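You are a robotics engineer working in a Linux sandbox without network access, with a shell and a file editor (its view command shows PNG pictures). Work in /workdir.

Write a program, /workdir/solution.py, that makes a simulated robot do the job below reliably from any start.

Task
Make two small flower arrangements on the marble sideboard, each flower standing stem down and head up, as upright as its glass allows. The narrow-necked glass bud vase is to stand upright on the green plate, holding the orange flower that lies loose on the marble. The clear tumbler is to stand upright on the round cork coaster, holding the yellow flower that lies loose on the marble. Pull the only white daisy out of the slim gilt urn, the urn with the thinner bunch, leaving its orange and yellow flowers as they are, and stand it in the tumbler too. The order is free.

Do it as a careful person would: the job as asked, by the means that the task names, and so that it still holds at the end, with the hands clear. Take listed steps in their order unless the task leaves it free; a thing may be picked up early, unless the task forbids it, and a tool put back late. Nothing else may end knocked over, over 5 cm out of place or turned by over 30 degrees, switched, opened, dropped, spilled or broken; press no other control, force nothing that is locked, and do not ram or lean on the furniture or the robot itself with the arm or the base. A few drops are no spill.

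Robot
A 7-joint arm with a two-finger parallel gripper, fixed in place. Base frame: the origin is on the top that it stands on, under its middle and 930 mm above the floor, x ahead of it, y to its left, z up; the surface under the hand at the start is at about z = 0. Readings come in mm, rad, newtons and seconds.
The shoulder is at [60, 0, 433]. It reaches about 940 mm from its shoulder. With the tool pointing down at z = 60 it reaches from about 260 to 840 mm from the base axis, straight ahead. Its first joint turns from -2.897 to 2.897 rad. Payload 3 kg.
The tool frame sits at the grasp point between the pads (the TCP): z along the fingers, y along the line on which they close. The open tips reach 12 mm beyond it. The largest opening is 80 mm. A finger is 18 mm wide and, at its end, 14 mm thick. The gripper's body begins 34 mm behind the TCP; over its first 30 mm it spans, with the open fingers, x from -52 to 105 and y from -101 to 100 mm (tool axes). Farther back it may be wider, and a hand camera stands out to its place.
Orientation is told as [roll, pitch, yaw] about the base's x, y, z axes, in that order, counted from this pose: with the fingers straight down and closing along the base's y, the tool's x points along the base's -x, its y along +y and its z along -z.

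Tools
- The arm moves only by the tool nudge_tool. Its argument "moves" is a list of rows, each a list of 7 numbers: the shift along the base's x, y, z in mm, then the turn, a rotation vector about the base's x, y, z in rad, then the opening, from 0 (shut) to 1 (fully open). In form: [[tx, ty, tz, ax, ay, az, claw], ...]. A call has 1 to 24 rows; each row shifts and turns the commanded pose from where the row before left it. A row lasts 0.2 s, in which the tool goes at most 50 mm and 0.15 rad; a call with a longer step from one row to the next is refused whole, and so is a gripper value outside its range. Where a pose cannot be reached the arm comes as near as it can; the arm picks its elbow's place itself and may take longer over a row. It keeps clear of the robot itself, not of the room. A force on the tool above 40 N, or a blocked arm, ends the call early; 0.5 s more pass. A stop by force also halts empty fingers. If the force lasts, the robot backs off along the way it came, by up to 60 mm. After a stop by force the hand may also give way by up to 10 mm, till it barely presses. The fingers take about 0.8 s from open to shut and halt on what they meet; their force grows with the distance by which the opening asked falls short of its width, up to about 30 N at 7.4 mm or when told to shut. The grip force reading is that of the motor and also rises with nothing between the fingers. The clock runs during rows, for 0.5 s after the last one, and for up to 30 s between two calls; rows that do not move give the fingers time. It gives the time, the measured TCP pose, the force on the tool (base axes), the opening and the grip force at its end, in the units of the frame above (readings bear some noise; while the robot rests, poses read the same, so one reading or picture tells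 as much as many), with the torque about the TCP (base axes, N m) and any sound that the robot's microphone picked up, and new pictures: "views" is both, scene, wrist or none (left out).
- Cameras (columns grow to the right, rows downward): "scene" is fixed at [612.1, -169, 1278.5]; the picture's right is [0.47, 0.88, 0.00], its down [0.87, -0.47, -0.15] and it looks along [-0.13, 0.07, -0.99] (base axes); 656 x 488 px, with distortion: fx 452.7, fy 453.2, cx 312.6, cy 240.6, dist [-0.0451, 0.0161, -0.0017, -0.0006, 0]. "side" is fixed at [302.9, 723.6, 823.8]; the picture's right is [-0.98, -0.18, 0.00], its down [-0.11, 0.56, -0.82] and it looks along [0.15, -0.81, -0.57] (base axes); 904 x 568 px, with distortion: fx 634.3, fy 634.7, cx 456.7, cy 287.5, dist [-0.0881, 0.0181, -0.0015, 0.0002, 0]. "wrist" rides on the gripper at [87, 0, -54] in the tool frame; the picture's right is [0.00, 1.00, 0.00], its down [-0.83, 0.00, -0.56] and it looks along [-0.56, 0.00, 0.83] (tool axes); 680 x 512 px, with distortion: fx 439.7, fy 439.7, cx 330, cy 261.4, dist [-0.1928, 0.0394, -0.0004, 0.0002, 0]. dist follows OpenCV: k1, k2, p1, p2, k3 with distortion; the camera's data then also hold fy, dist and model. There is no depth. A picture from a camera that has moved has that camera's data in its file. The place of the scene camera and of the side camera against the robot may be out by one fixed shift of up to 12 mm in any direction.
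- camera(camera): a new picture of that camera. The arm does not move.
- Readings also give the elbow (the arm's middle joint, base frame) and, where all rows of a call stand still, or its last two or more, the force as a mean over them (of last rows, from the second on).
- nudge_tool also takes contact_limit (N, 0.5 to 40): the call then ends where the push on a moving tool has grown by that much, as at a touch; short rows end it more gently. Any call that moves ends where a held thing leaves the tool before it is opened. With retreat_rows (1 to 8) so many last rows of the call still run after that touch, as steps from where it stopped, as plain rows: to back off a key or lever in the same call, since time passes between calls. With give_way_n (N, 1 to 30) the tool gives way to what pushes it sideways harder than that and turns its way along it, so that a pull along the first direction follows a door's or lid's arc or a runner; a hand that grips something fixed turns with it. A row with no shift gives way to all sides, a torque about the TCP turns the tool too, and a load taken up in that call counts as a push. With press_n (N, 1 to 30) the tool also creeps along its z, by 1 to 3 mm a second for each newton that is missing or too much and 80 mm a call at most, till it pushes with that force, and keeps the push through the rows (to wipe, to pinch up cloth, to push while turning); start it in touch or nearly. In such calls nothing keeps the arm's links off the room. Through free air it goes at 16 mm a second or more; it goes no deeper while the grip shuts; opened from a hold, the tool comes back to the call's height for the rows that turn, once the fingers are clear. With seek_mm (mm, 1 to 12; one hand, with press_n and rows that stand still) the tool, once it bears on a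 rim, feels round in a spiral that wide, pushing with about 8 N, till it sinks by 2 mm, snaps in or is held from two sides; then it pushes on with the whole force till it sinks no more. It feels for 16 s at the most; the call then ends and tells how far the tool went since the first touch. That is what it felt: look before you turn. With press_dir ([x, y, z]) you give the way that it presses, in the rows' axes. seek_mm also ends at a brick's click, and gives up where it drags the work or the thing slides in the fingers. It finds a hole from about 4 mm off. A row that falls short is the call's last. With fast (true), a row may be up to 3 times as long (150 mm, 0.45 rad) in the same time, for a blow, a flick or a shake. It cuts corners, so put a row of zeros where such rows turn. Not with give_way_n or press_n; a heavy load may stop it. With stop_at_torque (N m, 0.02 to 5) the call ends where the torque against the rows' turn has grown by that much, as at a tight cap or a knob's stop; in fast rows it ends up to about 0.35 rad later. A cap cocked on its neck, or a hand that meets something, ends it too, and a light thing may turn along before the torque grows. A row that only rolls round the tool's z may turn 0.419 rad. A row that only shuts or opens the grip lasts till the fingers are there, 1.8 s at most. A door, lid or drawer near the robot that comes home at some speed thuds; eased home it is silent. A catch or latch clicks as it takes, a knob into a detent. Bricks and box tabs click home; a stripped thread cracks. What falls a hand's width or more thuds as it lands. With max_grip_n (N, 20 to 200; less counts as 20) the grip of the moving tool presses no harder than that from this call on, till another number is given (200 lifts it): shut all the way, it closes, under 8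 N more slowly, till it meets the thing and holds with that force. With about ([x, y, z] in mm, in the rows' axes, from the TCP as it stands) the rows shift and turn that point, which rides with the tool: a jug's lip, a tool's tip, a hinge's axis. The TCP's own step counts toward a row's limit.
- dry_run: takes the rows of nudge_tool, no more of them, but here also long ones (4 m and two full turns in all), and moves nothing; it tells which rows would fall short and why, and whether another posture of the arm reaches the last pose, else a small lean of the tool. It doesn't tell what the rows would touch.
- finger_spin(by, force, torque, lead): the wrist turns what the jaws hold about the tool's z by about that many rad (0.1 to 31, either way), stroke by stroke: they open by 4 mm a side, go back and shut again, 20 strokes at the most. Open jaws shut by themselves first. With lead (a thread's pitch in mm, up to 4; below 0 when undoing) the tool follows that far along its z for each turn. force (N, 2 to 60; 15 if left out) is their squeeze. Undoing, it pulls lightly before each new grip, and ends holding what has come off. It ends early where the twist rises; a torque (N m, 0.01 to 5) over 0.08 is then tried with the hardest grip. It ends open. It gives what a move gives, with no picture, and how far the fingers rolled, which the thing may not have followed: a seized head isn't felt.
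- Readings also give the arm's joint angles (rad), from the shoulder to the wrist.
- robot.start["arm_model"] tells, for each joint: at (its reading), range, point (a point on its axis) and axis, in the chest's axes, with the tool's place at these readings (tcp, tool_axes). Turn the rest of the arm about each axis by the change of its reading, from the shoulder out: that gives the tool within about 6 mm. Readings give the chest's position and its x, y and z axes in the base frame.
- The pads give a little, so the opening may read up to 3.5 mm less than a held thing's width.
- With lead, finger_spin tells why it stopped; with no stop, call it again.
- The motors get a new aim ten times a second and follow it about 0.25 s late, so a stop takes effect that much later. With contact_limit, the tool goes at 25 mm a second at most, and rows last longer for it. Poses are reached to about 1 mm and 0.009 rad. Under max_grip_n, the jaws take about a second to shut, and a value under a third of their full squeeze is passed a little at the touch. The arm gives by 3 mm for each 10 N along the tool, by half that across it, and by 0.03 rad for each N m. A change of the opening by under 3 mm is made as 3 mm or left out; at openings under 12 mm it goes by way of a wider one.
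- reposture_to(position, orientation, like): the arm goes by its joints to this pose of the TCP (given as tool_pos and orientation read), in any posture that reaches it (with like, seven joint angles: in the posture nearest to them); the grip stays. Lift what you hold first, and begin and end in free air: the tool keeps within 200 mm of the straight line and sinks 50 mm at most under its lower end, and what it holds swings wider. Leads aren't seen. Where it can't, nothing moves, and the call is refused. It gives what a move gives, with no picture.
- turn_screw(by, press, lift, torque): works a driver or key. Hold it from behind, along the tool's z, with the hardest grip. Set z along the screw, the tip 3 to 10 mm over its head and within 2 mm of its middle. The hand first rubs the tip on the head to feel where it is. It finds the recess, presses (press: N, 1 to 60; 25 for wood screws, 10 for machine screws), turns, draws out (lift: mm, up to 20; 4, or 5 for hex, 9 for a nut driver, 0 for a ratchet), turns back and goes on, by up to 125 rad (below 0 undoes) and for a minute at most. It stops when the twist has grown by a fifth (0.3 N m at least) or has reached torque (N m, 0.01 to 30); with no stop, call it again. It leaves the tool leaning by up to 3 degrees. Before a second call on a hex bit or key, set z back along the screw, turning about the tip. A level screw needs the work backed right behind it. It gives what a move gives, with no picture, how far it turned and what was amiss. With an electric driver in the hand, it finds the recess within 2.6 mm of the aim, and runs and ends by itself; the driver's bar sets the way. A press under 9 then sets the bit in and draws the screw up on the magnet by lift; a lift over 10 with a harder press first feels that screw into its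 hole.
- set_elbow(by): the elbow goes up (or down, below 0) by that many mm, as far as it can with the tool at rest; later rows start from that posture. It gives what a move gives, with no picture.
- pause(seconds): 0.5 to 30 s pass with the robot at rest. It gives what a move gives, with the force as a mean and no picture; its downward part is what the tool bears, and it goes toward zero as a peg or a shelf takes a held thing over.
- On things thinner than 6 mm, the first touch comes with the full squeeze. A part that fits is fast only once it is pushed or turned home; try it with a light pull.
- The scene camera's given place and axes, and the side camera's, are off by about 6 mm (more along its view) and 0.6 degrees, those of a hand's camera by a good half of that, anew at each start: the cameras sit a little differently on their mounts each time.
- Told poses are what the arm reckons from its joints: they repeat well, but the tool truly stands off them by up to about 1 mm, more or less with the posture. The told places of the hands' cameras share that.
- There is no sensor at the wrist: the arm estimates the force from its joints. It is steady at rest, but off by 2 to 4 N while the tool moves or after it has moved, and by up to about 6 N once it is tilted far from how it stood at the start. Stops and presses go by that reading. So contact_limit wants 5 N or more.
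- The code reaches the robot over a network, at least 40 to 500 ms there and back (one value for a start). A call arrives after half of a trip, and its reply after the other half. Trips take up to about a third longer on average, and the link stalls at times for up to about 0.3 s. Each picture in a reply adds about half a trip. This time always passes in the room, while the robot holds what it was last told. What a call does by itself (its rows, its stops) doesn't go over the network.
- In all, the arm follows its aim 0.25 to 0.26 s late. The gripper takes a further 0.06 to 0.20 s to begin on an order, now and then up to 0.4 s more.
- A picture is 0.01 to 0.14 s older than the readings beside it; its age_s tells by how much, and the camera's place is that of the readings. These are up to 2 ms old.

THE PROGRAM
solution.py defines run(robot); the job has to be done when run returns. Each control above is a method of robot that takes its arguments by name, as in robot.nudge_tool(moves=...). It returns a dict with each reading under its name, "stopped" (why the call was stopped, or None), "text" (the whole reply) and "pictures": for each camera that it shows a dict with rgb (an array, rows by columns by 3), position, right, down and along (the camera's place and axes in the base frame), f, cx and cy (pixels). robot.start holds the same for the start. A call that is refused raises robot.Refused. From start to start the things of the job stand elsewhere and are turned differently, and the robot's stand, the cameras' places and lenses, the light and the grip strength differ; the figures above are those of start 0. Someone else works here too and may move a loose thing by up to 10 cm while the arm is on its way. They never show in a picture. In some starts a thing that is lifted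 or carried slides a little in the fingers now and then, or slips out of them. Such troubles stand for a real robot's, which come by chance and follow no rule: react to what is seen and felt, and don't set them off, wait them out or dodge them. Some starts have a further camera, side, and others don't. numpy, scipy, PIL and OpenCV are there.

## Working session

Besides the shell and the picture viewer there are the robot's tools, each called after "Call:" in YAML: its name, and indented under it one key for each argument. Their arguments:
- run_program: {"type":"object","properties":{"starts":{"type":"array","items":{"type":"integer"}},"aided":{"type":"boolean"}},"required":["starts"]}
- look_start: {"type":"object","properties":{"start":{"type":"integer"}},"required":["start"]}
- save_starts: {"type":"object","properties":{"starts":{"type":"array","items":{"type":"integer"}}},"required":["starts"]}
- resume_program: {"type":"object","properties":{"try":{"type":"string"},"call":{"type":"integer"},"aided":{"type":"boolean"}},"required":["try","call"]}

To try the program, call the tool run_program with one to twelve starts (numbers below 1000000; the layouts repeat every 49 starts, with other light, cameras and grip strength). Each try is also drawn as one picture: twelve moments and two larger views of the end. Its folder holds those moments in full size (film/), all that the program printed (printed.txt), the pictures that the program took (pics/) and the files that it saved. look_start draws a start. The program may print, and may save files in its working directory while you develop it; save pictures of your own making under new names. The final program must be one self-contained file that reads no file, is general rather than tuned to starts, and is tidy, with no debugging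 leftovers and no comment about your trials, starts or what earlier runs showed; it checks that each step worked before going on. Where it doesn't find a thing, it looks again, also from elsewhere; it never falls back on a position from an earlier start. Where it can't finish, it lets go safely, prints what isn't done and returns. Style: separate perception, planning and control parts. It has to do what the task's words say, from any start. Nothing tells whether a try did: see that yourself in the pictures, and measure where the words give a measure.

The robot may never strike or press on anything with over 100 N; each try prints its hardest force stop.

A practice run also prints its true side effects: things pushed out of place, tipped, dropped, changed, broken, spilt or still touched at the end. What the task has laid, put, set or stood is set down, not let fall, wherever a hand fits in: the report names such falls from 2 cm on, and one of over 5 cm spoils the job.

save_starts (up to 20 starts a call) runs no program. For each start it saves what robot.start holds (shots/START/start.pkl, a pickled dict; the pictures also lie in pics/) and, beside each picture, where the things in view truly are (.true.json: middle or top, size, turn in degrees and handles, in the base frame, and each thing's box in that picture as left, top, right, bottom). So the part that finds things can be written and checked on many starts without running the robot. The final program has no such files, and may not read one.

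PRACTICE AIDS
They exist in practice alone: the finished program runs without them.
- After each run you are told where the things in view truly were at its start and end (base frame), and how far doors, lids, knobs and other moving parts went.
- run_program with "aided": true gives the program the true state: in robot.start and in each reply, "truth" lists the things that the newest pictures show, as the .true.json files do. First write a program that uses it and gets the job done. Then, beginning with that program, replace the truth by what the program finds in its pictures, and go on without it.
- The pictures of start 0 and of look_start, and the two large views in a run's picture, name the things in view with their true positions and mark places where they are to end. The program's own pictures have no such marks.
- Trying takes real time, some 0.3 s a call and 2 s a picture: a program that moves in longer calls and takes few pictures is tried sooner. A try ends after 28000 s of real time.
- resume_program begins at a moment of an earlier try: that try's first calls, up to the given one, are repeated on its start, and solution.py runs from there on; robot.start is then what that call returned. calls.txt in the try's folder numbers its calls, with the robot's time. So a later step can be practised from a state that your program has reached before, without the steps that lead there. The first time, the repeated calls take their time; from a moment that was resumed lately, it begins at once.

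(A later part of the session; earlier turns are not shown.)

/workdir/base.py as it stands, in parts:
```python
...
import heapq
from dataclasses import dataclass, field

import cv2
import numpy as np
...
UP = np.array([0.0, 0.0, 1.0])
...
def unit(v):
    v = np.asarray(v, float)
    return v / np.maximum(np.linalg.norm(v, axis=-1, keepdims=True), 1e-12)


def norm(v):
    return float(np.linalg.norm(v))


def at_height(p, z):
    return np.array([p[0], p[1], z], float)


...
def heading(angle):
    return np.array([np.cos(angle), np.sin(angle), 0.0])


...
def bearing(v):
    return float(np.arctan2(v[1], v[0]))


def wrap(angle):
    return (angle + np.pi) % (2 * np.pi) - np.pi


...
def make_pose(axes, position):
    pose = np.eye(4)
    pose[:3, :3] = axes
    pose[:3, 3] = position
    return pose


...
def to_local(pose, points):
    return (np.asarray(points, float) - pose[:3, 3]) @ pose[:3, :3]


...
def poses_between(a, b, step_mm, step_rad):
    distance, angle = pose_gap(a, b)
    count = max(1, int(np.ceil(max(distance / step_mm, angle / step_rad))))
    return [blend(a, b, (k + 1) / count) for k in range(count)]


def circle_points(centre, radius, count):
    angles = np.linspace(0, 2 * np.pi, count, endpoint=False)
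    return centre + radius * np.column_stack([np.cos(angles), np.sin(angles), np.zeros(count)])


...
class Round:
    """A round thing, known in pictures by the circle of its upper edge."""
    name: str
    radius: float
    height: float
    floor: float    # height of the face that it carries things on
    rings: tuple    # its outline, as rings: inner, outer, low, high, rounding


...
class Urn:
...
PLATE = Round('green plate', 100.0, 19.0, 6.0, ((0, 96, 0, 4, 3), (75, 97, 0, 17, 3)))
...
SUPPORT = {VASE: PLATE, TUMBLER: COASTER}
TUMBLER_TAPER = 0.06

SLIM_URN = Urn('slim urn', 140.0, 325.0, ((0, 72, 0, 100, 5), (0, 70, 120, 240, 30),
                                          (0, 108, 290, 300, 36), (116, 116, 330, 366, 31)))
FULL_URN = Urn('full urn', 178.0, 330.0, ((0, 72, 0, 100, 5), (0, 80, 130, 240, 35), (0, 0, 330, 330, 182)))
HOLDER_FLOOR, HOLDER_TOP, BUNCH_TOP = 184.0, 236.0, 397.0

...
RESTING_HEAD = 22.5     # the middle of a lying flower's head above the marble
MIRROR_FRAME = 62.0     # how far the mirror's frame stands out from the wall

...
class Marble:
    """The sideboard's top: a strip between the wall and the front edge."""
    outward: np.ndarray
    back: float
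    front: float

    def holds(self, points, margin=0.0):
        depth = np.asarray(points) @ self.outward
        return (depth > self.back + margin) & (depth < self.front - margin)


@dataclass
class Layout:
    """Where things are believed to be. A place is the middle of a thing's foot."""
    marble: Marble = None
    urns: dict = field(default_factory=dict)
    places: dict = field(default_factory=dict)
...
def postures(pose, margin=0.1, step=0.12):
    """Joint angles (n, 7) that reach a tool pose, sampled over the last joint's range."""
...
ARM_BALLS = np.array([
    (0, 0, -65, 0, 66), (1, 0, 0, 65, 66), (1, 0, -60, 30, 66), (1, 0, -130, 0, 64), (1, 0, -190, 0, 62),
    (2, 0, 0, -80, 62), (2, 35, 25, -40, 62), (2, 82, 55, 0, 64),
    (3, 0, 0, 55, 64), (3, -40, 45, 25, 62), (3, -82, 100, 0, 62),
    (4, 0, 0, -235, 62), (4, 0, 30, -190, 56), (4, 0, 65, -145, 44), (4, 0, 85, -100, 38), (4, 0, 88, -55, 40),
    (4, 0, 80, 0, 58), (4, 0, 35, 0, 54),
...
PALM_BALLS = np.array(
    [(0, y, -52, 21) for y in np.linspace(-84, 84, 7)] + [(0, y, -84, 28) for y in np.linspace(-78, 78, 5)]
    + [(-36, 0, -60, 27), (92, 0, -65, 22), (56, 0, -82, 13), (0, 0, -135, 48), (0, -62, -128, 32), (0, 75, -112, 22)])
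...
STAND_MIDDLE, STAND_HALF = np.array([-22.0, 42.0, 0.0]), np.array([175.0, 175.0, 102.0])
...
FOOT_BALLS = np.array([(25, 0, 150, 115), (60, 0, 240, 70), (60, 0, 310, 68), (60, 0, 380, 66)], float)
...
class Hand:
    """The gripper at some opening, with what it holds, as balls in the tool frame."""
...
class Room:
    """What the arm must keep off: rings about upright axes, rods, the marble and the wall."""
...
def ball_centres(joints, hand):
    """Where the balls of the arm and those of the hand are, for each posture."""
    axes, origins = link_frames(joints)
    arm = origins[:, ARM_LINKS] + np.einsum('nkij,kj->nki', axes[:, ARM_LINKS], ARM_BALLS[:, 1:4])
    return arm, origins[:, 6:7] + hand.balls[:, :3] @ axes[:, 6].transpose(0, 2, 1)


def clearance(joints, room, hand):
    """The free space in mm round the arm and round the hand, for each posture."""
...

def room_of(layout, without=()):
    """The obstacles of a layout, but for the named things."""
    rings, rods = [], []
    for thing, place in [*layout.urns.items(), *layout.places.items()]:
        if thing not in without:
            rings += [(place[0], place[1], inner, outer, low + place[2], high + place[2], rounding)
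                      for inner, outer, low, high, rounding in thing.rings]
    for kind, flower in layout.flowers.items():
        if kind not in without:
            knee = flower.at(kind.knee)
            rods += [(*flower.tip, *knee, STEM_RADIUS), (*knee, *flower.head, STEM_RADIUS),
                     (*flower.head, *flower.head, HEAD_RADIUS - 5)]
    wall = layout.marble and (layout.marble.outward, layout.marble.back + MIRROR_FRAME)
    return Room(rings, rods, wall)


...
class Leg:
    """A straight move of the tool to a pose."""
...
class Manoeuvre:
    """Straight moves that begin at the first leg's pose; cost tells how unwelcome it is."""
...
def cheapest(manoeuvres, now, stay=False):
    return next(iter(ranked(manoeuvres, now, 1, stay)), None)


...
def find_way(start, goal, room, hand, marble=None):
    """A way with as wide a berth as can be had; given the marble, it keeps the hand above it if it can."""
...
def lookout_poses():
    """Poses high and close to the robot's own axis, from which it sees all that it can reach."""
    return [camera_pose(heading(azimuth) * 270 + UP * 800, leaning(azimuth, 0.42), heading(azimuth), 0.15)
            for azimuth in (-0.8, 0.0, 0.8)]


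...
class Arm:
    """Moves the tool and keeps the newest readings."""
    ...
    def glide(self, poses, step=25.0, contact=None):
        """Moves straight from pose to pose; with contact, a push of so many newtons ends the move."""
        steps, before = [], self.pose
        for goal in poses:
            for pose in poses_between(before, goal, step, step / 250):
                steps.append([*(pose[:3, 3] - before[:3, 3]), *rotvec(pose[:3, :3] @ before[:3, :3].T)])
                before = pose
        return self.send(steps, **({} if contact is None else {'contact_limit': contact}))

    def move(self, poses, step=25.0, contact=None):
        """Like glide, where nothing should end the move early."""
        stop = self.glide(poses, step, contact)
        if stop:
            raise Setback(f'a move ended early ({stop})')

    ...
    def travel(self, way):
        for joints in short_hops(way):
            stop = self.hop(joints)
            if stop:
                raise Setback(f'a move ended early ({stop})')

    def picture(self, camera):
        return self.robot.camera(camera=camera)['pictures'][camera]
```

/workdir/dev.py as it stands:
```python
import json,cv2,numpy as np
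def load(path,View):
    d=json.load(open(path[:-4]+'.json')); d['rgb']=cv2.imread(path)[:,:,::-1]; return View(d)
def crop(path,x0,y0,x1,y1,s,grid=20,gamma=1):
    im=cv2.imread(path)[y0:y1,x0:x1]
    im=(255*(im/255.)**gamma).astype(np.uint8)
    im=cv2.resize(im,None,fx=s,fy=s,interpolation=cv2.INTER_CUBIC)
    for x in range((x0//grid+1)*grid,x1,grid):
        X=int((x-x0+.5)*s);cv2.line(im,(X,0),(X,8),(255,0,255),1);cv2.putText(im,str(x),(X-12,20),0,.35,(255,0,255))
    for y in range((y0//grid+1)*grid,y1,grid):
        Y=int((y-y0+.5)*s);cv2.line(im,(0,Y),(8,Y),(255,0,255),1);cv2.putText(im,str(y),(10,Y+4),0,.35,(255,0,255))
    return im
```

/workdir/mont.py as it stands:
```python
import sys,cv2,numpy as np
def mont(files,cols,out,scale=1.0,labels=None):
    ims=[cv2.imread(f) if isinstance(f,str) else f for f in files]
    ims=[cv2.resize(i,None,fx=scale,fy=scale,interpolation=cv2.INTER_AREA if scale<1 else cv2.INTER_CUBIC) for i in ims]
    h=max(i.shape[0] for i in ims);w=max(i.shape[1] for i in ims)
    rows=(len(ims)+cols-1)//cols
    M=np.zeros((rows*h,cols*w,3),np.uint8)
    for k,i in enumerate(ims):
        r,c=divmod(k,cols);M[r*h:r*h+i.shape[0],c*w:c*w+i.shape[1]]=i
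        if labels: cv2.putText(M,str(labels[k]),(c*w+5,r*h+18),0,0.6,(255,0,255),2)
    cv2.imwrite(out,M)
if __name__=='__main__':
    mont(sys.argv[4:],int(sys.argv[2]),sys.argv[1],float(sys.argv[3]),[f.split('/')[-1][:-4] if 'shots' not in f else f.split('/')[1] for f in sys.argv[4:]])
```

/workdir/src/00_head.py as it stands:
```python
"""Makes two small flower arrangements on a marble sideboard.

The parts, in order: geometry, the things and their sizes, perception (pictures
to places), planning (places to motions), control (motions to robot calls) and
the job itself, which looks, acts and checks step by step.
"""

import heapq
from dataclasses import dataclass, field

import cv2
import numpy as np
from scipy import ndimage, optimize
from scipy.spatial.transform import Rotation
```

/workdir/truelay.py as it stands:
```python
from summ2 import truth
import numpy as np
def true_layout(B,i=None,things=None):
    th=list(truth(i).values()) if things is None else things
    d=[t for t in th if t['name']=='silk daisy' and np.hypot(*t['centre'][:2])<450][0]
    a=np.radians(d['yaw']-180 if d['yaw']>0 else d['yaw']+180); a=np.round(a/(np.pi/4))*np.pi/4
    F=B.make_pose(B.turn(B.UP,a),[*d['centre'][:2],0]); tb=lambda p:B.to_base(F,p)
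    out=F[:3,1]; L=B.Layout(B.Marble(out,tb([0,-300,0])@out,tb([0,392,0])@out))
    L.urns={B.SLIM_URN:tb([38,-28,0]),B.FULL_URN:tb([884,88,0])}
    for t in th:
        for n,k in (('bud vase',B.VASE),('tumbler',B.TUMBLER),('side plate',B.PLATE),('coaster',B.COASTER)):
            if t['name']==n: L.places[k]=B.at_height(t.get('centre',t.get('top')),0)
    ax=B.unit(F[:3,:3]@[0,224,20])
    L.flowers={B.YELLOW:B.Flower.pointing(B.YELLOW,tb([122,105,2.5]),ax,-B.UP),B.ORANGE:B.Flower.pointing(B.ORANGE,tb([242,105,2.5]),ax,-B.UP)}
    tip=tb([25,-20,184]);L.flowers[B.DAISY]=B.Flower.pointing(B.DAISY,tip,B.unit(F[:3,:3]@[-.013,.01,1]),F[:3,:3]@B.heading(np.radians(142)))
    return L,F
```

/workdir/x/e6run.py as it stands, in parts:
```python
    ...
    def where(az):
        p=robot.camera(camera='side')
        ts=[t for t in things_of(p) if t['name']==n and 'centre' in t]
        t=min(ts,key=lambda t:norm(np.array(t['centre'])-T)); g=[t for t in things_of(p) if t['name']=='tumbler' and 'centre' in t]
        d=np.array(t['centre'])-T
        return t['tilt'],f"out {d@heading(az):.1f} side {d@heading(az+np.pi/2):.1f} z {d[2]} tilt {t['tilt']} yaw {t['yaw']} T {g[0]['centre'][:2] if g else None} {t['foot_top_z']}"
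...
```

```bash
cd /workdir && cat > src/20_camera.py <<'E'
# =============================================================================
# Perception: pictures
# =============================================================================

BALL_SKIN = unit(np.random.default_rng(0).normal(size=(120, 3)))


def ramp(value, low, high):
    """0 at low, 1 at high, straight between."""
    return np.clip((value - low) / (high - low), 0, 1)


def within(value, low, high, edge):
    return ramp(value, low - edge, low) * ramp(value, high + edge, high)


def blurred(image, sigma):
    return cv2.GaussianBlur(image, (0, 0), sigma)


def white_balanced(rgb):
    """A picture scaled so that the marble, or whatever else is pale, is neutral and of brightness 1."""
    pixels = rgb[::4, ::4].reshape(-1, 3) + np.float32(1)
    high, low = pixels.max(axis=1), pixels.min(axis=1)
    pale = pixels[(low > 0.66 * high) & (high > 90) & (high < 250)]
    if len(pale) < 50:
        return (rgb + np.float32(1)) / np.float32(170)
    white = np.median(pale / pale.mean(axis=1, keepdims=True), axis=0) * np.median(pale)
    return (rgb + np.float32(1)) / white.astype(np.float32)


class Mount:
    """How the wrist camera truly sits against its told place, learned from circles seen from several sides."""

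    SPREAD = np.array([3.0] * 3 + [0.005] * 3)

    def __init__(self):
        self.error = np.zeros(6)
        self.pose = np.eye(4)
        self.series = []    # each a centre's height and the rays that saw it while it stood still

    @staticmethod
    def correction(error):
        return make_pose(Rotation.from_rotvec(error[3:]).as_matrix(), error[:3])

    def misses(self, error):
        """By how many times their noise the rays of each series miss their common centre."""
        correction, out = self.correction(error), [error / self.SPREAD]
        for height, sightings in self.series:
            poses = np.array([told @ correction for told, _ in sightings])
            rays = np.einsum('nij,nj->ni', poses[:, :3, :3], [ray for _, ray in sightings])
            lengths = (height - poses[:, 2, 3]) / rays[:, 2]
            hits = poses[:, :2, 3] + rays[:, :2] * lengths[:, None]
            weights = -rays[:, 2:] / (0.4 + lengths[:, None] / 700)
            out.append(((hits - (weights ** 2 * hits).sum(0) / (weights ** 2).sum()) * weights).ravel())
        return np.concatenate(out)

    def adjust(self):
        self.error = optimize.least_squares(self.misses, self.error, x_scale=self.SPREAD, loss='soft_l1').x
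        self.pose = self.correction(self.error)


class View:
    """A picture with its camera, and maps of how well each pixel matches a material."""

    def __init__(self, picture, mount=None):
        self.rgb = white_balanced(np.asarray(picture['rgb'])[:, :, :3])
        axes = Rotation.from_matrix(np.column_stack([picture['right'], picture['down'], picture['along']]))
        self.told, self.mount = make_pose(axes.as_matrix(), picture['position']), mount
        self.focal = np.array([picture['f'], picture.get('fy', picture['f'])], float)
        self.middle = np.array([picture['cx'], picture['cy']], float)
        self.dist = np.array(picture.get('dist', np.zeros(5)), float)
        self.size = np.array(self.rgb.shape[1::-1])
        self.widest = np.abs(self.undistort(np.array([[0, 0], [0, 1], [1, 0], [1, 1]]) * self.size)).max(axis=0) * 1.05
        self.open = np.pad(np.ones(self.size[::-1] - 4, np.float32), 2)

    @property
    def pose(self):
        return self.told if self.mount is None else self.told @ self.mount.pose

    @property
    def eye(self):
        return self.pose[:3, 3]

    def distort(self, flat):
        k1, k2, p1, p2, k3 = self.dist
        x, y = flat[..., 0], flat[..., 1]
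        r2 = x * x + y * y
        gain = 1 + r2 * (k1 + r2 * (k2 + r2 * k3))
        return np.stack([x * gain + 2 * p1 * x * y + p2 * (r2 + 2 * x * x),
                         y * gain + 2 * p2 * x * y + p1 * (r2 + 2 * y * y)], axis=-1)

    def undistort(self, pixels):
        target = (np.asarray(pixels, float) - self.middle) / self.focal
        flat = target.copy()
        for _ in range(20):
            flat = np.clip(flat + target - self.distort(flat), -1.6, 1.6)
        return flat

    def project(self, points):
        """Pixels (column, row) of points; those out of sight fall just outside the picture."""
        local = to_local(self.pose, points)
        flat = np.clip(local[..., :2] / np.maximum(local[..., 2:], 1e-3), -self.widest, self.widest)
        return self.distort(flat) * self.focal + self.middle

    def rays(self, pixels):
        flat = self.undistort(pixels)
        return unit(np.concatenate([flat, np.ones_like(flat[..., :1])], axis=-1)) @ self.pose[:3, :3].T

    def on_level(self, point, z):
        """Where the sight of a point meets the level plane at height z."""
        return self.eye + (point - self.eye) * (z - self.eye[2]) / (point[2] - self.eye[2])

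    def mm_per_pixel(self, points):
        return np.linalg.norm(points - self.eye, axis=-1) / self.focal[0]

    def cover(self, balls):
        """Marks as hidden the pixels on which some balls appear."""
        for *centre, radius in balls:
            if to_local(self.pose, centre)[2] > radius:
                outline = cv2.convexHull(self.project(centre + radius * BALL_SKIN).astype(np.int32))
                cv2.fillConvexPoly(self.open, outline, 0.0)

    @staticmethod
    def read(image, pixels):
        return ndimage.map_coordinates(image, np.moveaxis(pixels, -1, 0)[::-1], order=1, mode='constant')

    def sample(self, image, points):
        """A map's values at points, and how far each point is in open sight."""
        pixels = self.project(points)
        return self.read(image, pixels), self.read(self.open, pixels)

    def shows(self, points):
        return self.read(self.open, self.project(points)) > 0.99

    @cached_property
    def hsv(self):
        return cv2.split(cv2.cvtColor(blurred(self.rgb, 0.7), cv2.COLOR_RGB2HSV))

    @cached_property
    def light(self):
        return self.rgb.mean(axis=2)

    @cached_property
    def marble(self):
        _, saturation, value = self.hsv
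        return ramp(saturation, 0.16, 0.09) * ramp(value, 0.3, 0.5)

    @cached_property
    def glaze(self):
        hue, saturation, value = self.hsv
        return within(hue, 100, 140, 20) * ramp(saturation, 0.05, 0.36) * ramp(value, 0.12, 0.25)

    @cached_property
    def cork(self):
        hue, saturation, value = self.hsv
        return within(hue, 22, 42, 10) * ramp(saturation, 0.05, 0.36) * ramp(saturation, 0.72, 0.6) * ramp(value, 0.25, 0.45)

    @cached_property
    def petal(self):
        hue, saturation, value = self.hsv
        return within(hue, 15, 47, 4) * ramp(saturation, 0.62, 0.78) * ramp(value, 0.1, 0.25)

    def dark_lines(self, width):
        """How much darker than their surroundings the lines up to so many pixels wide are, as a share."""
        size = 2 * int(width / 2 + 2) + 1
        light = blurred(self.light, 0.6)
        return 1 - light / cv2.morphologyEx(light, cv2.MORPH_CLOSE, cv2.getStructuringElement(cv2.MORPH_ELLIPSE, (size, size)))


E
cat > src/22_rounds.py <<'E'
# =============================================================================
# Perception: the marble, the urns and the round things
# =============================================================================

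class Chart:
    """A level grid of points, on which pictures are laid out as seen from straight above."""

    def __init__(self, corner, along, lengths, pitch):
        first, second = (np.arange(0, length + pitch, pitch) for length in lengths)
        self.points = at_height(corner, 0) + first[:, None, None] * along + second[None, :, None] * np.cross(UP, along)
        self.pitch = pitch

    @classmethod
    def around(cls, middle, reach, pitch):
        return cls(np.asarray(middle) - reach, heading(0), (2 * reach, 2 * reach), pitch)

    @classmethod
    def over(cls, marble, pitch, margin=0.0):
        """The marble ahead of the robot, as far as the arm reaches."""
        side = marble.outward @ np.cross(UP, marble.along)
        corner = marble.outward * (marble.back - margin if side > 0 else marble.front + margin) + marble.along * (60 - margin)
        return cls(corner, marble.along, (WORK_LENGTH + 2 * margin, MARBLE_DEPTH + 2 * margin), pitch)

    def lay(self, view, image, z):
        return [layer.astype(np.float32) for layer in view.sample(image, self.points + UP * z)]

    def ring(self, inner, outer):
        reach = int(outer / self.pitch) + 1
        radii = np.hypot(*np.mgrid[-reach:reach + 1, -reach:reach + 1])
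        kernel = ramp(radii, inner / self.pitch - 0.5, inner / self.pitch + 0.5) * ramp(outer / self.pitch - radii, -0.5, 0.5)
        return (kernel / kernel.sum()).astype(np.float32)

    @staticmethod
    def gather(layer, kernel):
        """The mean of a layer's open part under a kernel, and the share that is open."""
        values, seen = layer
        total, share = (cv2.filter2D(part, -1, kernel, borderType=cv2.BORDER_CONSTANT) for part in (values * seen, seen))
        return total / np.maximum(share, 0.05), share

    def peak(self, score):
        index = np.unravel_index(np.argmax(score), score.shape)
        return self.points[index], float(score[index])


def find_marble(views):
    """The marble, from its front edge: the longest straight border of a wide pale band."""
    chart = Chart((0, -800, 0), heading(0), (900, 1600), 8.0)
    votes = sum((2 * values - 1) * seen for values, seen in (chart.lay(view, view.marble, 0) for view in views))
    votes, points = np.clip(votes, -1, 1).ravel(), chart.points.reshape(-1, 3)
    step, band, first = 4.0, 40, 330
    best, marble = 600.0, None
    for angle in np.radians(np.arange(0, 360, 0.5)):
        below = np.cumsum(np.bincount(np.round(points @ heading(angle) / step).astype(int) + first, votes, 2 * first))
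        edges = first + np.arange(int(MARBLE_DEPTH / step))
        contrast = np.minimum(below[edges] - below[edges - band], below[edges] - below[edges + band])
        contrast += 0.5 * (2 * below[edges] - below[edges - 4] - below[edges + 4])
        if contrast.max() > best:
            best, marble = contrast.max(), Marble(heading(angle), (np.argmax(contrast) + 0.5) * step)
    return marble


def find_urn(views, marble, urn):
    """The place at which the rings of an urn's bunch best match the petals in some pictures."""
    chart, score = Chart.over(marble, 5.0, 220.0), 0
    for view in views:
        closed = cv2.morphologyEx(view.petal, cv2.MORPH_CLOSE, np.ones((3, 3)))
        for inner, outer, z, weight in urn.looks:
            mean, share = chart.gather(chart.lay(view, closed, z), chart.ring(inner, outer))
            score = score + weight * (mean - 0.3) * share
    place, strength = chart.peak(np.where(marble.holds(chart.points, 100), score, 0))
    return place if strength > 0.15 else None


@dataclass
class Circle:
    centre: np.ndarray
    radius: float
    share: float    # of its outline that was seen


def circle_matches(view, thing, chart, z):
    """How much each point of a chart looks like the centre of a thing's upper edge at height z."""
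    radius = thing.radius
    if thing in SUPPORT:
        blur = float(np.median(view.mm_per_pixel(chart.points[::8, ::8] + UP * z)))
        half = max(1.6, 0.8 * blur, 0.6 * chart.pitch)
        layer = chart.lay(view, ramp(view.dark_lines(RIM_WIDTH / blur), 0.04, 0.4), z)
        on, share = chart.gather(layer, chart.ring(radius - half, radius + half))
        beside = [chart.gather(layer, chart.ring(radius + low * half, radius + high * half))[0] for low, high in ((-4, -2), (2, 4))]
        return (on - 0.5 * sum(beside)) * ramp(share, 0.2, 0.6)
    layer = chart.lay(view, view.glaze if thing is PLATE else view.cork, z)
    inside, share = chart.gather(layer, chart.ring(0.75 * radius, radius))
    return (inside - chart.gather(layer, chart.ring(radius, 1.25 * radius))[0]) * ramp(share, 0.2, 0.6)


def sharpest(responses, offsets):
    """For each row of responses, the offset of the greatest one, between samples, and its size."""
    index = np.clip(responses.argmax(axis=1), 1, responses.shape[1] - 2)
    before, top, after = (responses[np.arange(len(index)), index + k] for k in (-1, 0, 1))
    nudge = np.clip(0.5 * (before - after) / np.minimum(before - 2 * top + after, -1e-9), -1, 1)
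    return offsets[index] + nudge * (offsets[1] - offsets[0]), top


def trace_circle(view, thing, centre):
    """Fits a circle to a thing's edge, found along spokes from about its centre."""
    spokes, radius = circle_points(np.zeros(3), 1.0, 72), thing.radius
    blur = float(view.mm_per_pixel(centre))
    side = max(RIM_WIDTH * 0.6, 2.2 * blur)
    for reach in (2.0 + 2.0 * blur + 0.02 * radius, 1.0 + 1.2 * blur):
        offsets = np.linspace(-reach, reach, 25)
        image = view.light if thing in SUPPORT else view.glaze if thing is PLATE else view.cork
        image = blurred(image, max(0.6, 0.7 / blur))
        (inner, seen_in), (middle, _), (outer, seen_out) = (
            view.sample(image, centre + spokes[:, None] * (radius + offsets + shift)[:, None]) for shift in (-side, 0, side))
        if thing in SUPPORT:
            found, _ = sharpest((inner + outer) / 2 - middle, offsets)
            clear = (1 - middle / (np.minimum(inner, outer) + 1e-3)).max(axis=1) > 0.12
        else:
            found, contrast = sharpest(ndimage.gaussian_filter1d(-np.gradient(middle, axis=1), 1.5), offsets)
            clear = (inner - outer).max(axis=1) > 0.45
        clear &= (seen_in * seen_out).min(axis=1) > 0.99
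        terms, good = np.column_stack([spokes[:, :2], np.ones(len(spokes))]), clear
        for limit in (2.5, 1.5, 1.0):
            if good.sum() < 18:
                return None
            change = np.linalg.lstsq(terms[good], found[good], rcond=None)[0]
            good = clear & (np.abs(terms @ change - found) < limit * (0.3 + 0.5 * blur + 0.008 * radius))
        centre, radius = centre + [*change[:2], 0], radius + change[2]
    return Circle(centre, radius, good.mean())


def find_circle(view, thing, layout, near=None, reach=20.0):
    """A thing's upper edge in a picture, within reach of a place or else anywhere on the marble."""
    pitch = min(thing.radius / 8, 4.0) if thing not in SUPPORT else 1.0 if near is not None else 1.6
    chart = Chart.over(layout.marble, pitch) if near is None else Chart.around(near, reach + 1.4 * thing.radius, pitch)
    allowed = layout.marble.holds(chart.points, 25)
    if near is not None:
        allowed &= np.linalg.norm(chart.points[..., :2] - near[:2], axis=-1) < reach
    z = thing.height + (near[2] if near is not None else 0.0)
    score = circle_matches(view, thing, chart, z) * allowed
    for _ in range(3):
        place, strength = chart.peak(score)
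        if strength < 0.15:
            break
        ground = layout.ground(place) if thing in SUPPORT else 0.0
        circle = trace_circle(view, thing, view.on_level(at_height(place, z), ground + thing.height))
        if circle and abs(circle.radius - thing.radius) < 0.07 * thing.radius + 0.5 and circle.share > 0.45:
            return circle
        score[np.linalg.norm(chart.points - place, axis=-1) < thing.radius] = 0
    return None


E
python3 - <<'E'
import re
p='/workdir/src/00_head.py'; s=open(p).read()
s=s.replace("from dataclasses import dataclass, field\n","from dataclasses import dataclass, field\nfrom functools import cached_property\n"); open(p,'w').write(s)
p='/workdir/src/15_things.py'; s=open(p).read()
s=s.replace('''    name: str
    bunch_radius: float
    bunch_height: float
    rings: tuple
''','''    name: str
    looks: tuple    # where petals are, and are not: inner, outer, height, weight
    rings: tuple
''')
s=s.replace('''SLIM_URN = Urn('slim urn', 140.0, 325.0, ((0, 72, 0, 100, 5), (0, 70, 120, 240, 30),
                                          (0, 108, 290, 300, 36), (116, 116, 330, 366, 31)))
FULL_URN = Urn('full urn', 178.0, 330.0, ((0, 72, 0, 100, 5), (0, 80, 130, 240, 35), (0, 0, 330, 330, 182)))
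''','''SLIM_URN = Urn('slim urn', ((105, 135, 345, 1.0), (150, 175, 330, -0.6), (0, 55, 250, -0.8)),
               ((0, 72, 0, 100, 5), (0, 70, 120, 240, 30), (0, 108, 290, 300, 36), (116, 116, 330, 366, 31)))
FULL_URN = Urn('full urn', ((135, 170, 345, 1.0), (190, 220, 330, -0.6), (0, 100, 430, 0.8)),
               ((0, 72, 0, 100, 5), (0, 80, 130, 240, 35), (0, 0, 330, 330, 182)))
''')
s=s.replace('''    outward: np.ndarray
    back: float
    front: float

''','''    outward: np.ndarray
    front: float

    @property
    def back(self):
        return self.front - MARBLE_DEPTH

    @property
    def along(self):
        """The way along the wall that lies ahead of the robot."""
        across = np.cross(UP, self.outward)
        return across * np.sign(across[0])

''')
s=s.replace("TUMBLER_TAPER = 0.06\n","TUMBLER_TAPER, RIM_WIDTH = 0.06, 4.5\n")
s=s.replace("MIRROR_FRAME = 62.0 ","MARBLE_DEPTH, WORK_LENGTH = 692.0, 1000.0\nMIRROR_FRAME = 62.0 ")
open(p,'w').write(s)
p='/workdir/truelay.py'; s=open(p).read()
s=s.replace("B.Marble(out,tb([0,-300,0])@out,tb([0,392,0])@out)","B.Marble(out,tb([0,392,0])@out)"); open(p,'w').write(s)
p='/workdir/dev.py'; s=open(p).read()
s=s.replace("def load(path,View):","def load(path,View,mount=None):").replace("return View(d)","return View(d,mount)"); open(p,'w').write(s)
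p='/workdir/src/32_room.py'; s=open(p).read()
s=s.replace('''def room_of(layout, without=()):''','''def robot_outline(joints, opening):
    """Balls in the base frame that cover what a camera may see of the robot."""
    fingers = [(0, side * (opening / 2 + out), z, radius) for side in (1, -1)
               for out, z, radius in ((6, 5, 12), (7, -5, 13), (14, -16, 15), (22, -27, 16))]
    hand = Hand(opening)
    hand.balls = np.vstack([PALM_BALLS, fingers])
    arm, tool = ball_centres(joints, hand)
    stand = [(*(STAND_MIDDLE[:2] + [x, y]), 60, 62) for x in range(-140, 141, 70) for y in range(-140, 141, 70)]
    return np.vstack([np.column_stack([arm[0], ARM_BALLS[:, 4] + 8]), np.column_stack([tool[0], hand.balls[:, 3]]),
                      FOOT_BALLS, stand])


def room_of(layout, without=()):''')
open(p,'w').write(s)
E
cat src/[0-4]*.py > base.py
cat > ds.py <<'E'
import base as B, numpy as np, cv2, glob, pickle, time, lg
from dev import load
from truelay import true_layout
np.set_printoptions(precision=1,suppress=True,linewidth=220)
def shot_view(i,cam='scene'):
    s=pickle.load(open(f'shots/{i}/start.pkl','rb')); v=B.View(s['pictures'][cam]); v.cover(B.robot_outline(np.array(s['joint angles']),80)); return v
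def view(e,mount=None):
    v=load(e['file'],B.View,mount if e['camera']=='wrist' else None)
    if 'joints' in e: q=e['joints']
    else:
        P=B.postures(e['pose']); q=P[np.argmin(np.abs(P[:,2])+0.3*np.abs(P[:,4]))]
    v.cover(B.robot_outline(q,e['opening'])); return v
RUNS=['runs/017_start%d'%i for i in range(1,7)]+['runs/016_start1','runs/016_start2']
def num(r): return int(r.split('start')[1])
E
cat > t.py <<'E'
from ds import *
for i in range(60):
    L,F=true_layout(B,i); t=time.time(); vs=[shot_view(i)]
    m=B.find_marble(vs); t1=time.time()
    if m is None: print(i,'no marble'); continue
    u={k:B.find_urn(vs,m,k) for k in L.urns}; t2=time.time()
    print(i,f'{np.degrees(B.wrap(B.bearing(m.outward)-B.bearing(L.marble.outward))):.1f} {m.front-L.marble.front:.0f}',*[None if p is None else (B.to_local(F,p)-B.to_local(F,L.urns[k]))[:2].round() for k,p in u.items()],end=' | ' if i%3<2 else '\n')
print(t1-t,t2-t1)
E
python3 t.py
```

```text
0 -34.5 151 [-8. -6.] [-905. -117.] | 1 1.0 1 [-21.   3.] [-24.  -8.] | 2 0.0 23 [-1. 21.] [-897.  -95.]
3 -30.0 157 [199. -78.] None | 4 -41.0 209 [-16. -10.] None | 5 -1.0 29 [145.  94.] [-785.   20.]
6 -38.0 267 [-16.  -7.] None | 7 0.0 -43 [ 3. -5.] [-893. -106.] | 8 0.0 5 [-11. -17.] [-177.   72.]
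9 0.0 -3 [3. 5.] [-18. -21.] | 10 no marble
11 0.0 -3 [-22.  -5.] None
12 1.0 9 [-36.   5.] [-19.   4.] | 13 -39.0 113 [-19. -28.] [-720. -100.] | 14 -0.5 9 [622. 129.] [-174.   62.]
15 0.0 5 [-12.  -2.] [-18. -13.] | 16 -1.0 19 [-36.  -7.] [-24.   7.] | 17 -56.0 417 [-9. -3.] None
18 0.0 -3 [-17.   5.] [-43. -16.] | 19 0.0 -17 [ -7. -14.] [-28. -30.] | 20 -53.0 373 [-25.   1.] None
21 no marble
22 0.0 5 [-21.   8.] [-37. -18.] | 23 0.5 -3 [ 99. 138.] [-736.  -68.]
24 0.0 11 [-6.  4.] None | 25 -20.0 117 [644. 148.] [-127.    4.] | 26 -0.5 7 [739. 276.] [-163.   30.]
27 -0.5 -7 [-14.  -2.] [-905. -107.] | 28 0.0 -7 [ 3. -9.] [ -8. -15.] | 29 0.0 -3 [593. 110.] [-23.  29.]
30 0.5 -11 [-20. -11.] [-51. -25.] | 31 0.0 3 [-16.  -9.] [-877. -150.] | 32 -6.5 -25 [ 46. 181.] [-110.   67.]
33 -18.5 101 [-2. -5.] [-15. -26.] | 34 -180.0 373 [-21.  -7.] [-37.  -3.] | 35 0.0 -15 [-12.  -7.] None
36 0.5 1 [688. 282.] [-228.  116.] | 37 -38.0 231 [-18.  -0.] None | 38 -18.5 81 [-26. -10.] [-898. -112.]
39 -0.5 -7 [-19. -21.] None | 40 -16.5 101 [-20.  15.] [-29.  -5.] | 41 -0.5 -11 [ 77. 144.] [-4. -4.]
42 179.5 377 [628. 132.] [-113.   75.] | 43 -1.5 5 [-13. -14.] [-41. -21.] | 44 0.5 -27 [-15. -22.] [-910. -158.]
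45 -180.0 389 [ 74. 157.] [-17.  -4.] | 46 -1.0 -3 [ -7. -10.] [-898. -130.] | 47 0.0 -15 [  8. -17.] [-13. -33.]
48 0.0 -3 [ 83. 150.] [-3.  9.] | 49 -180.0 267 [ 49. 194.] [-97.  88.] | 50 -0.5 17 [-13.   8.] [-154.  -39.]
51 -0.5 -9 [ 12. -14.] None | 52 -180.0 413 [-31. -47.] [-142.   32.] | 53 -180.0 373 [-11.  -7.] [-32. -13.]
54 0.0 -3 [-22. -20.] [-818. -136.] | 55 -1.0 -5 [ -5. -27.] [-168.   45.] | 56 0.0 5 [-17.  -2.] None
57 -34.5 213 [-10.   3.] None | 58 0.0 -7 [-2. -4.] None | 59 0.0 -1 [813. 312.] [-118.   71.]
0.08480453491210938 0.0770418643951416
```

```bash
cd /workdir && cat > t.py <<'E'
from ds import *
from mont import mont
ims=[];labs=[]
for i in (0,3,5,10,17,21,34,42,45,14,26,59):
    L,F=true_layout(B,i); v=shot_view(i)
    im=np.clip(v.rgb*170,0,255).astype(np.uint8)[:,:,::-1].copy()
    im[v.open<.5]=im[v.open<.5]//2+np.array([60,0,60],np.uint8)
    c,_=cv2.findContours((v.marble>.5).astype(np.uint8),cv2.RETR_LIST,cv2.CHAIN_APPROX_NONE); cv2.drawContours(im,[k for k in c if len(k)>60],-1,(255,128,0),1)
    ims.append(im);labs.append(i)
mont(ims,4,'v/a.png',0.72,labs)
E
python3 t.py
```

```text
(no output)
```

View /workdir/v/a.png

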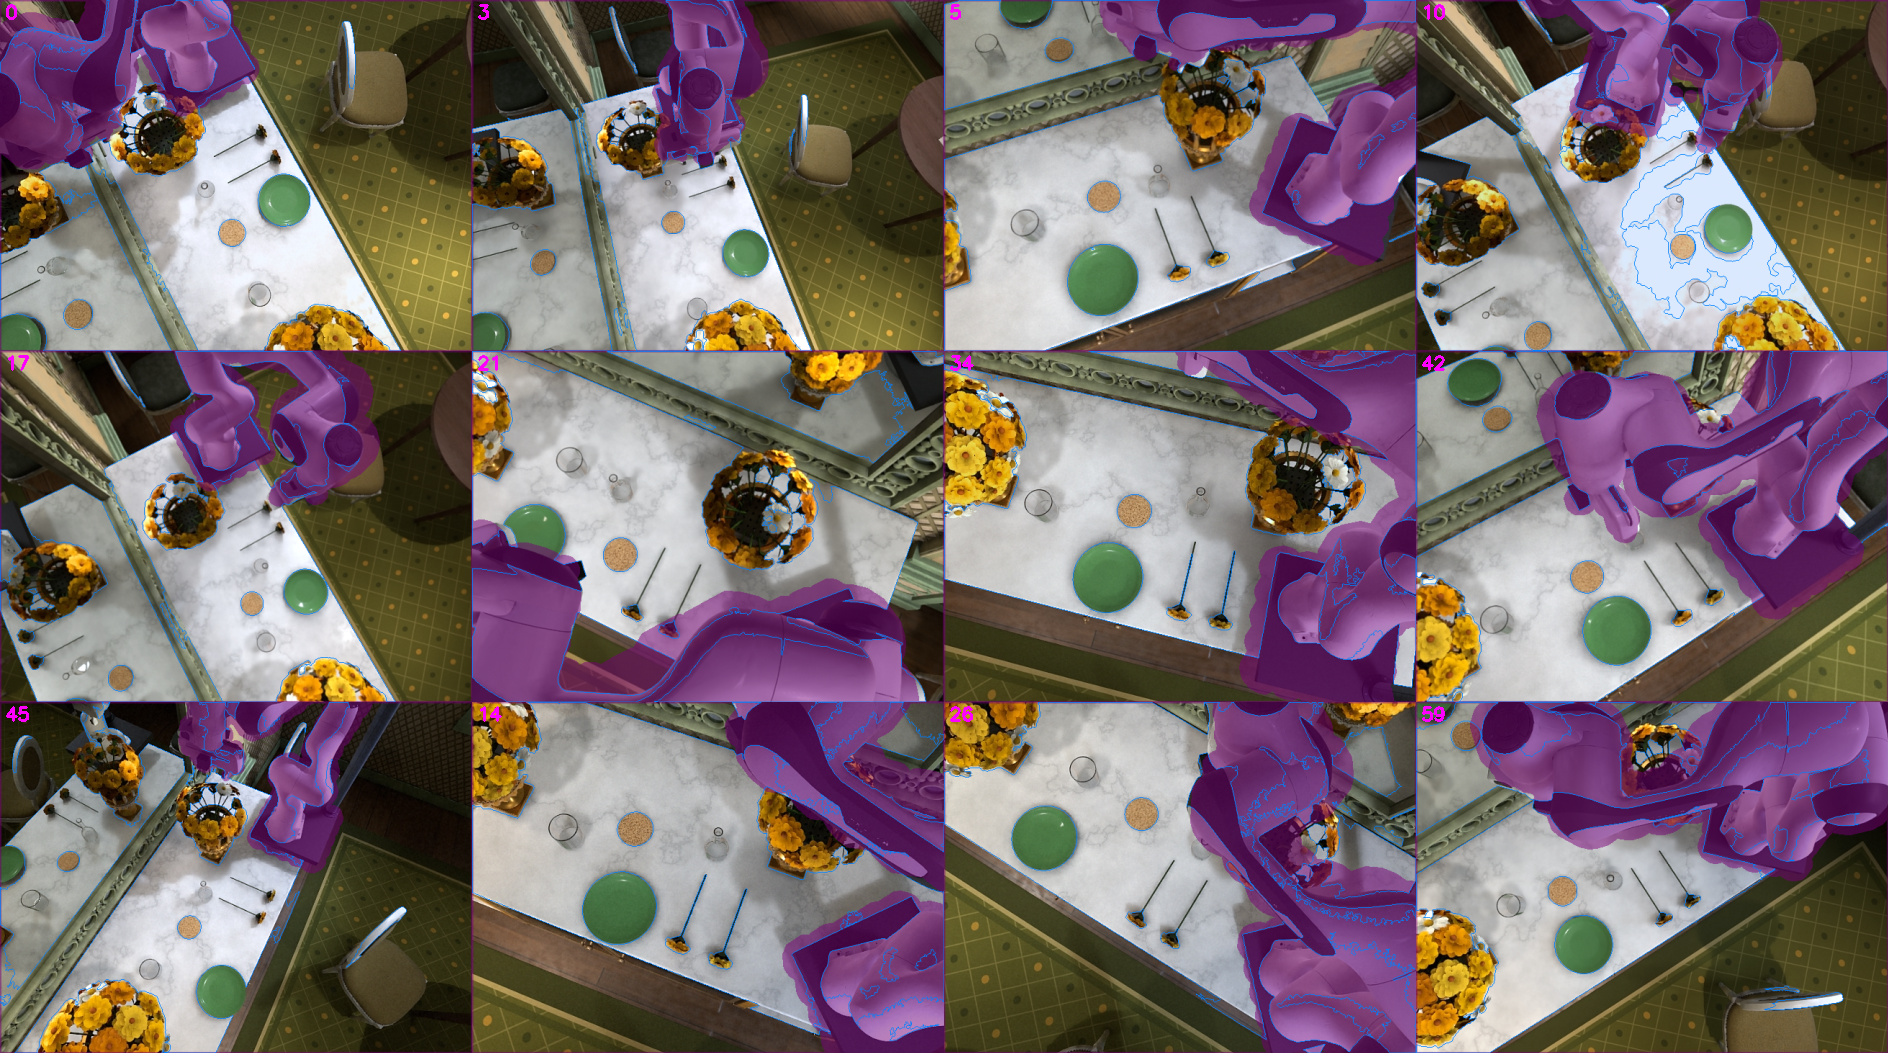

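```bash
cd /workdir && python3 - <<'E'
p='/workdir/src/20_camera.py'; s=open(p).read()
s=s.replace('''    return (rgb + np.float32(1)) / white.astype(np.float32)
''','''    return np.minimum((rgb + 1.0) / white, 256 / white.max()).astype(np.float32)
''')
open(p,'w').write(s)
p='/workdir/src/22_rounds.py'; s=open(p).read()
a=s.index('def find_marble'); b=s.index('def find_urn')
s=s[:a]+'''def find_marble(views):
    """The marble, from its front edge: the straight border, near the robot, between a pale strip and the floor."""
    chart, votes = Chart((-100, -900, 0), heading(0), (1100, 1800), 7.0), 0
    for view in views:
        floor = 1 - np.maximum.reduce([view.marble, view.glaze, view.petal])
        values, seen = chart.lay(view, view.marble - floor, 0)
        votes = votes + values * seen
    votes, points = np.clip(votes, -1, 1).ravel(), chart.points.reshape(-1, 3)
    step, origin = 2.0, 800
    edges = origin + np.arange(int(MARBLE_DEPTH / 2 / step))
    best, marble = 1500.0, None
    for angle in np.radians(np.arange(0.1, 360, 0.4)):
        below = np.cumsum(np.bincount(np.round(points @ heading(angle) / step).astype(int) + origin, votes, 2 * origin))
        contrast = sum(weight * (2 * below[edges] - below[edges - band] - below[edges + band])
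                       for band, weight in ((200, 0.25), (12, 4.0)))
        if contrast.max() > best:
            best, marble = contrast.max(), Marble(heading(angle), (np.argmax(contrast) + 0.5) * step)
    return marble


'''+s[b:]
open(p,'w').write(s)
p='/workdir/src/40_control.py'; s=open(p).read()
s=s.replace("poses_between(before, goal, step, step / 250)","poses_between(before, goal, step, min(step / 250, 0.14))")
open(p,'w').write(s)
E
cat src/[0-4]*.py > base.py
cat > x/job1.py <<'E'
import pickle
def run(robot):
    arm=Arm(robot); log=[]
    def shot(label,camera):
        r=robot.camera(camera=camera)
        log.append(dict(label=label,camera=camera,pose=arm.pose,opening=arm.opening,joints=arm.joints))
    room=Room(rings=[(0,0,330,1500,0,430,20)]+[(0,0,0,1500,0,150,20)])
    for k,pose in enumerate(lookout_poses()):
        m=cheapest([Manoeuvre([Leg(pose,room,Hand())])],arm.joints)
        way=find_way(arm.joints,m.joints,room,Hand())
        arm.travel(way); shot(f'lookout{k}','wrist')
        if k!=1: shot(f'scene{k}','scene')
    pickle.dump(log,open('log.pkl','wb'))
E
cat base.py x/job1.py > solution.py
cat > t.py <<'E'
from ds import *
for i in range(60):
    L,F=true_layout(B,i); t=time.time(); vs=[shot_view(i)]
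    m=B.find_marble(vs); t1=time.time()
    if m is None: print(i,'no marble'); continue
    print(i,f'{np.degrees(B.wrap(B.bearing(m.outward)-B.bearing(L.marble.outward))):.1f} {m.front-L.marble.front:.0f}',end=' | ' if i%10<9 else '\n')
print(t1-t)
import pickle
Z=[];
for i in range(60):
    s=pickle.load(open(f'shots/{i}/start.pkl','rb')); L,F=true_layout(B,i); q=np.array(s['joint angles'])
    room=B.Room(rings=[(0,0,330,1500,0,430,20)]+[(0,0,0,1500,0,150,20)])
    full=B.room_of(L); gaps=[]; 
    Z.append([*s['tool_pos'],*[g[0] for g in B.clearance(q,full,B.Hand())],*[g[0] for g in B.clearance(q,room,B.Hand())]])
print(np.percentile(Z,[0,10,50,100],axis=0))
E
python3 t.py
```

```text
0 -0.3 -12 | 1 0.1 12 | 2 -0.1 24 | 3 0.1 -10 | 4 0.1 -2 | 5 -0.1 20 | 6 -0.3 -12 | 7 -0.5 -6 | 8 0.1 0 | 9 -0.5 8
10 -0.9 22 | 11 -0.1 -4 | 12 0.1 14 | 13 0.1 -24 | 14 -0.1 6 | 15 -0.1 6 | 16 -0.5 16 | 17 0.9 -16 | 18 -0.1 -0 | 19 -0.1 -14
20 0.1 4 | 21 -13.7 108 | 22 0.1 0 | 23 0.3 -0 | 24 -0.5 14 | 25 0.1 4 | 26 -0.5 8 | 27 -0.5 -8 | 28 -0.5 -2 | 29 -0.1 -0
30 0.7 -14 | 31 -0.1 10 | 32 -0.9 6 | 33 0.1 -10 | 34 0.1 4 | 35 -0.1 -10 | 36 0.3 4 | 37 0.1 -4 | 38 -0.5 -6 | 39 -0.5 -8
40 0.1 12 | 41 -0.5 -8 | 42 0.1 -6 | 43 0.5 -22 | 44 -0.1 -18 | 45 0.1 -14 | 46 -0.9 -2 | 47 -0.1 -12 | 48 -0.5 6 | 49 0.1 10
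50 -0.7 18 | 51 -0.1 -14 | 52 0.1 -30 | 53 0.1 0 | 54 -0.1 -4 | 55 -0.3 -12 | 56 -0.1 6 | 57 0.1 0 | 58 -0.1 -4 | 59 -0.1 -0
0.1678786277770996
[[ -73.6 -514.1  557.4   16.5  -37.7   36.5   81.5]
 [ 116.7 -453.6  562.6   40.    57.8   49.9   86.9]
 [ 357.2 -263.7  602.8   74.    95.8   91.5   97.5]
 [ 510.1  432.6  655.9  151.5  109.7  142.4  109.4]]
```

```bash
cd /workdir && python3 - <<'E'
p='x/job1.py'; s=open(p).read()
s=s.replace('''    room=Room(rings=[(0,0,330,1500,0,430,20)]+[(0,0,0,1500,0,150,20)])
''','''    room=Room(rings=[(0,0,260,1500,0,450,20),(0,0,490,1500,0,1500,20)])
    here=arm.pose[:3,3]
    arm.move([make_pose(arm.pose[:3,:3],heading(bearing(here))*330+UP*680)],40)
''')
open(p,'w').write(s)
E
cat base.py x/job1.py > solution.py
```

```text
(no output)
```

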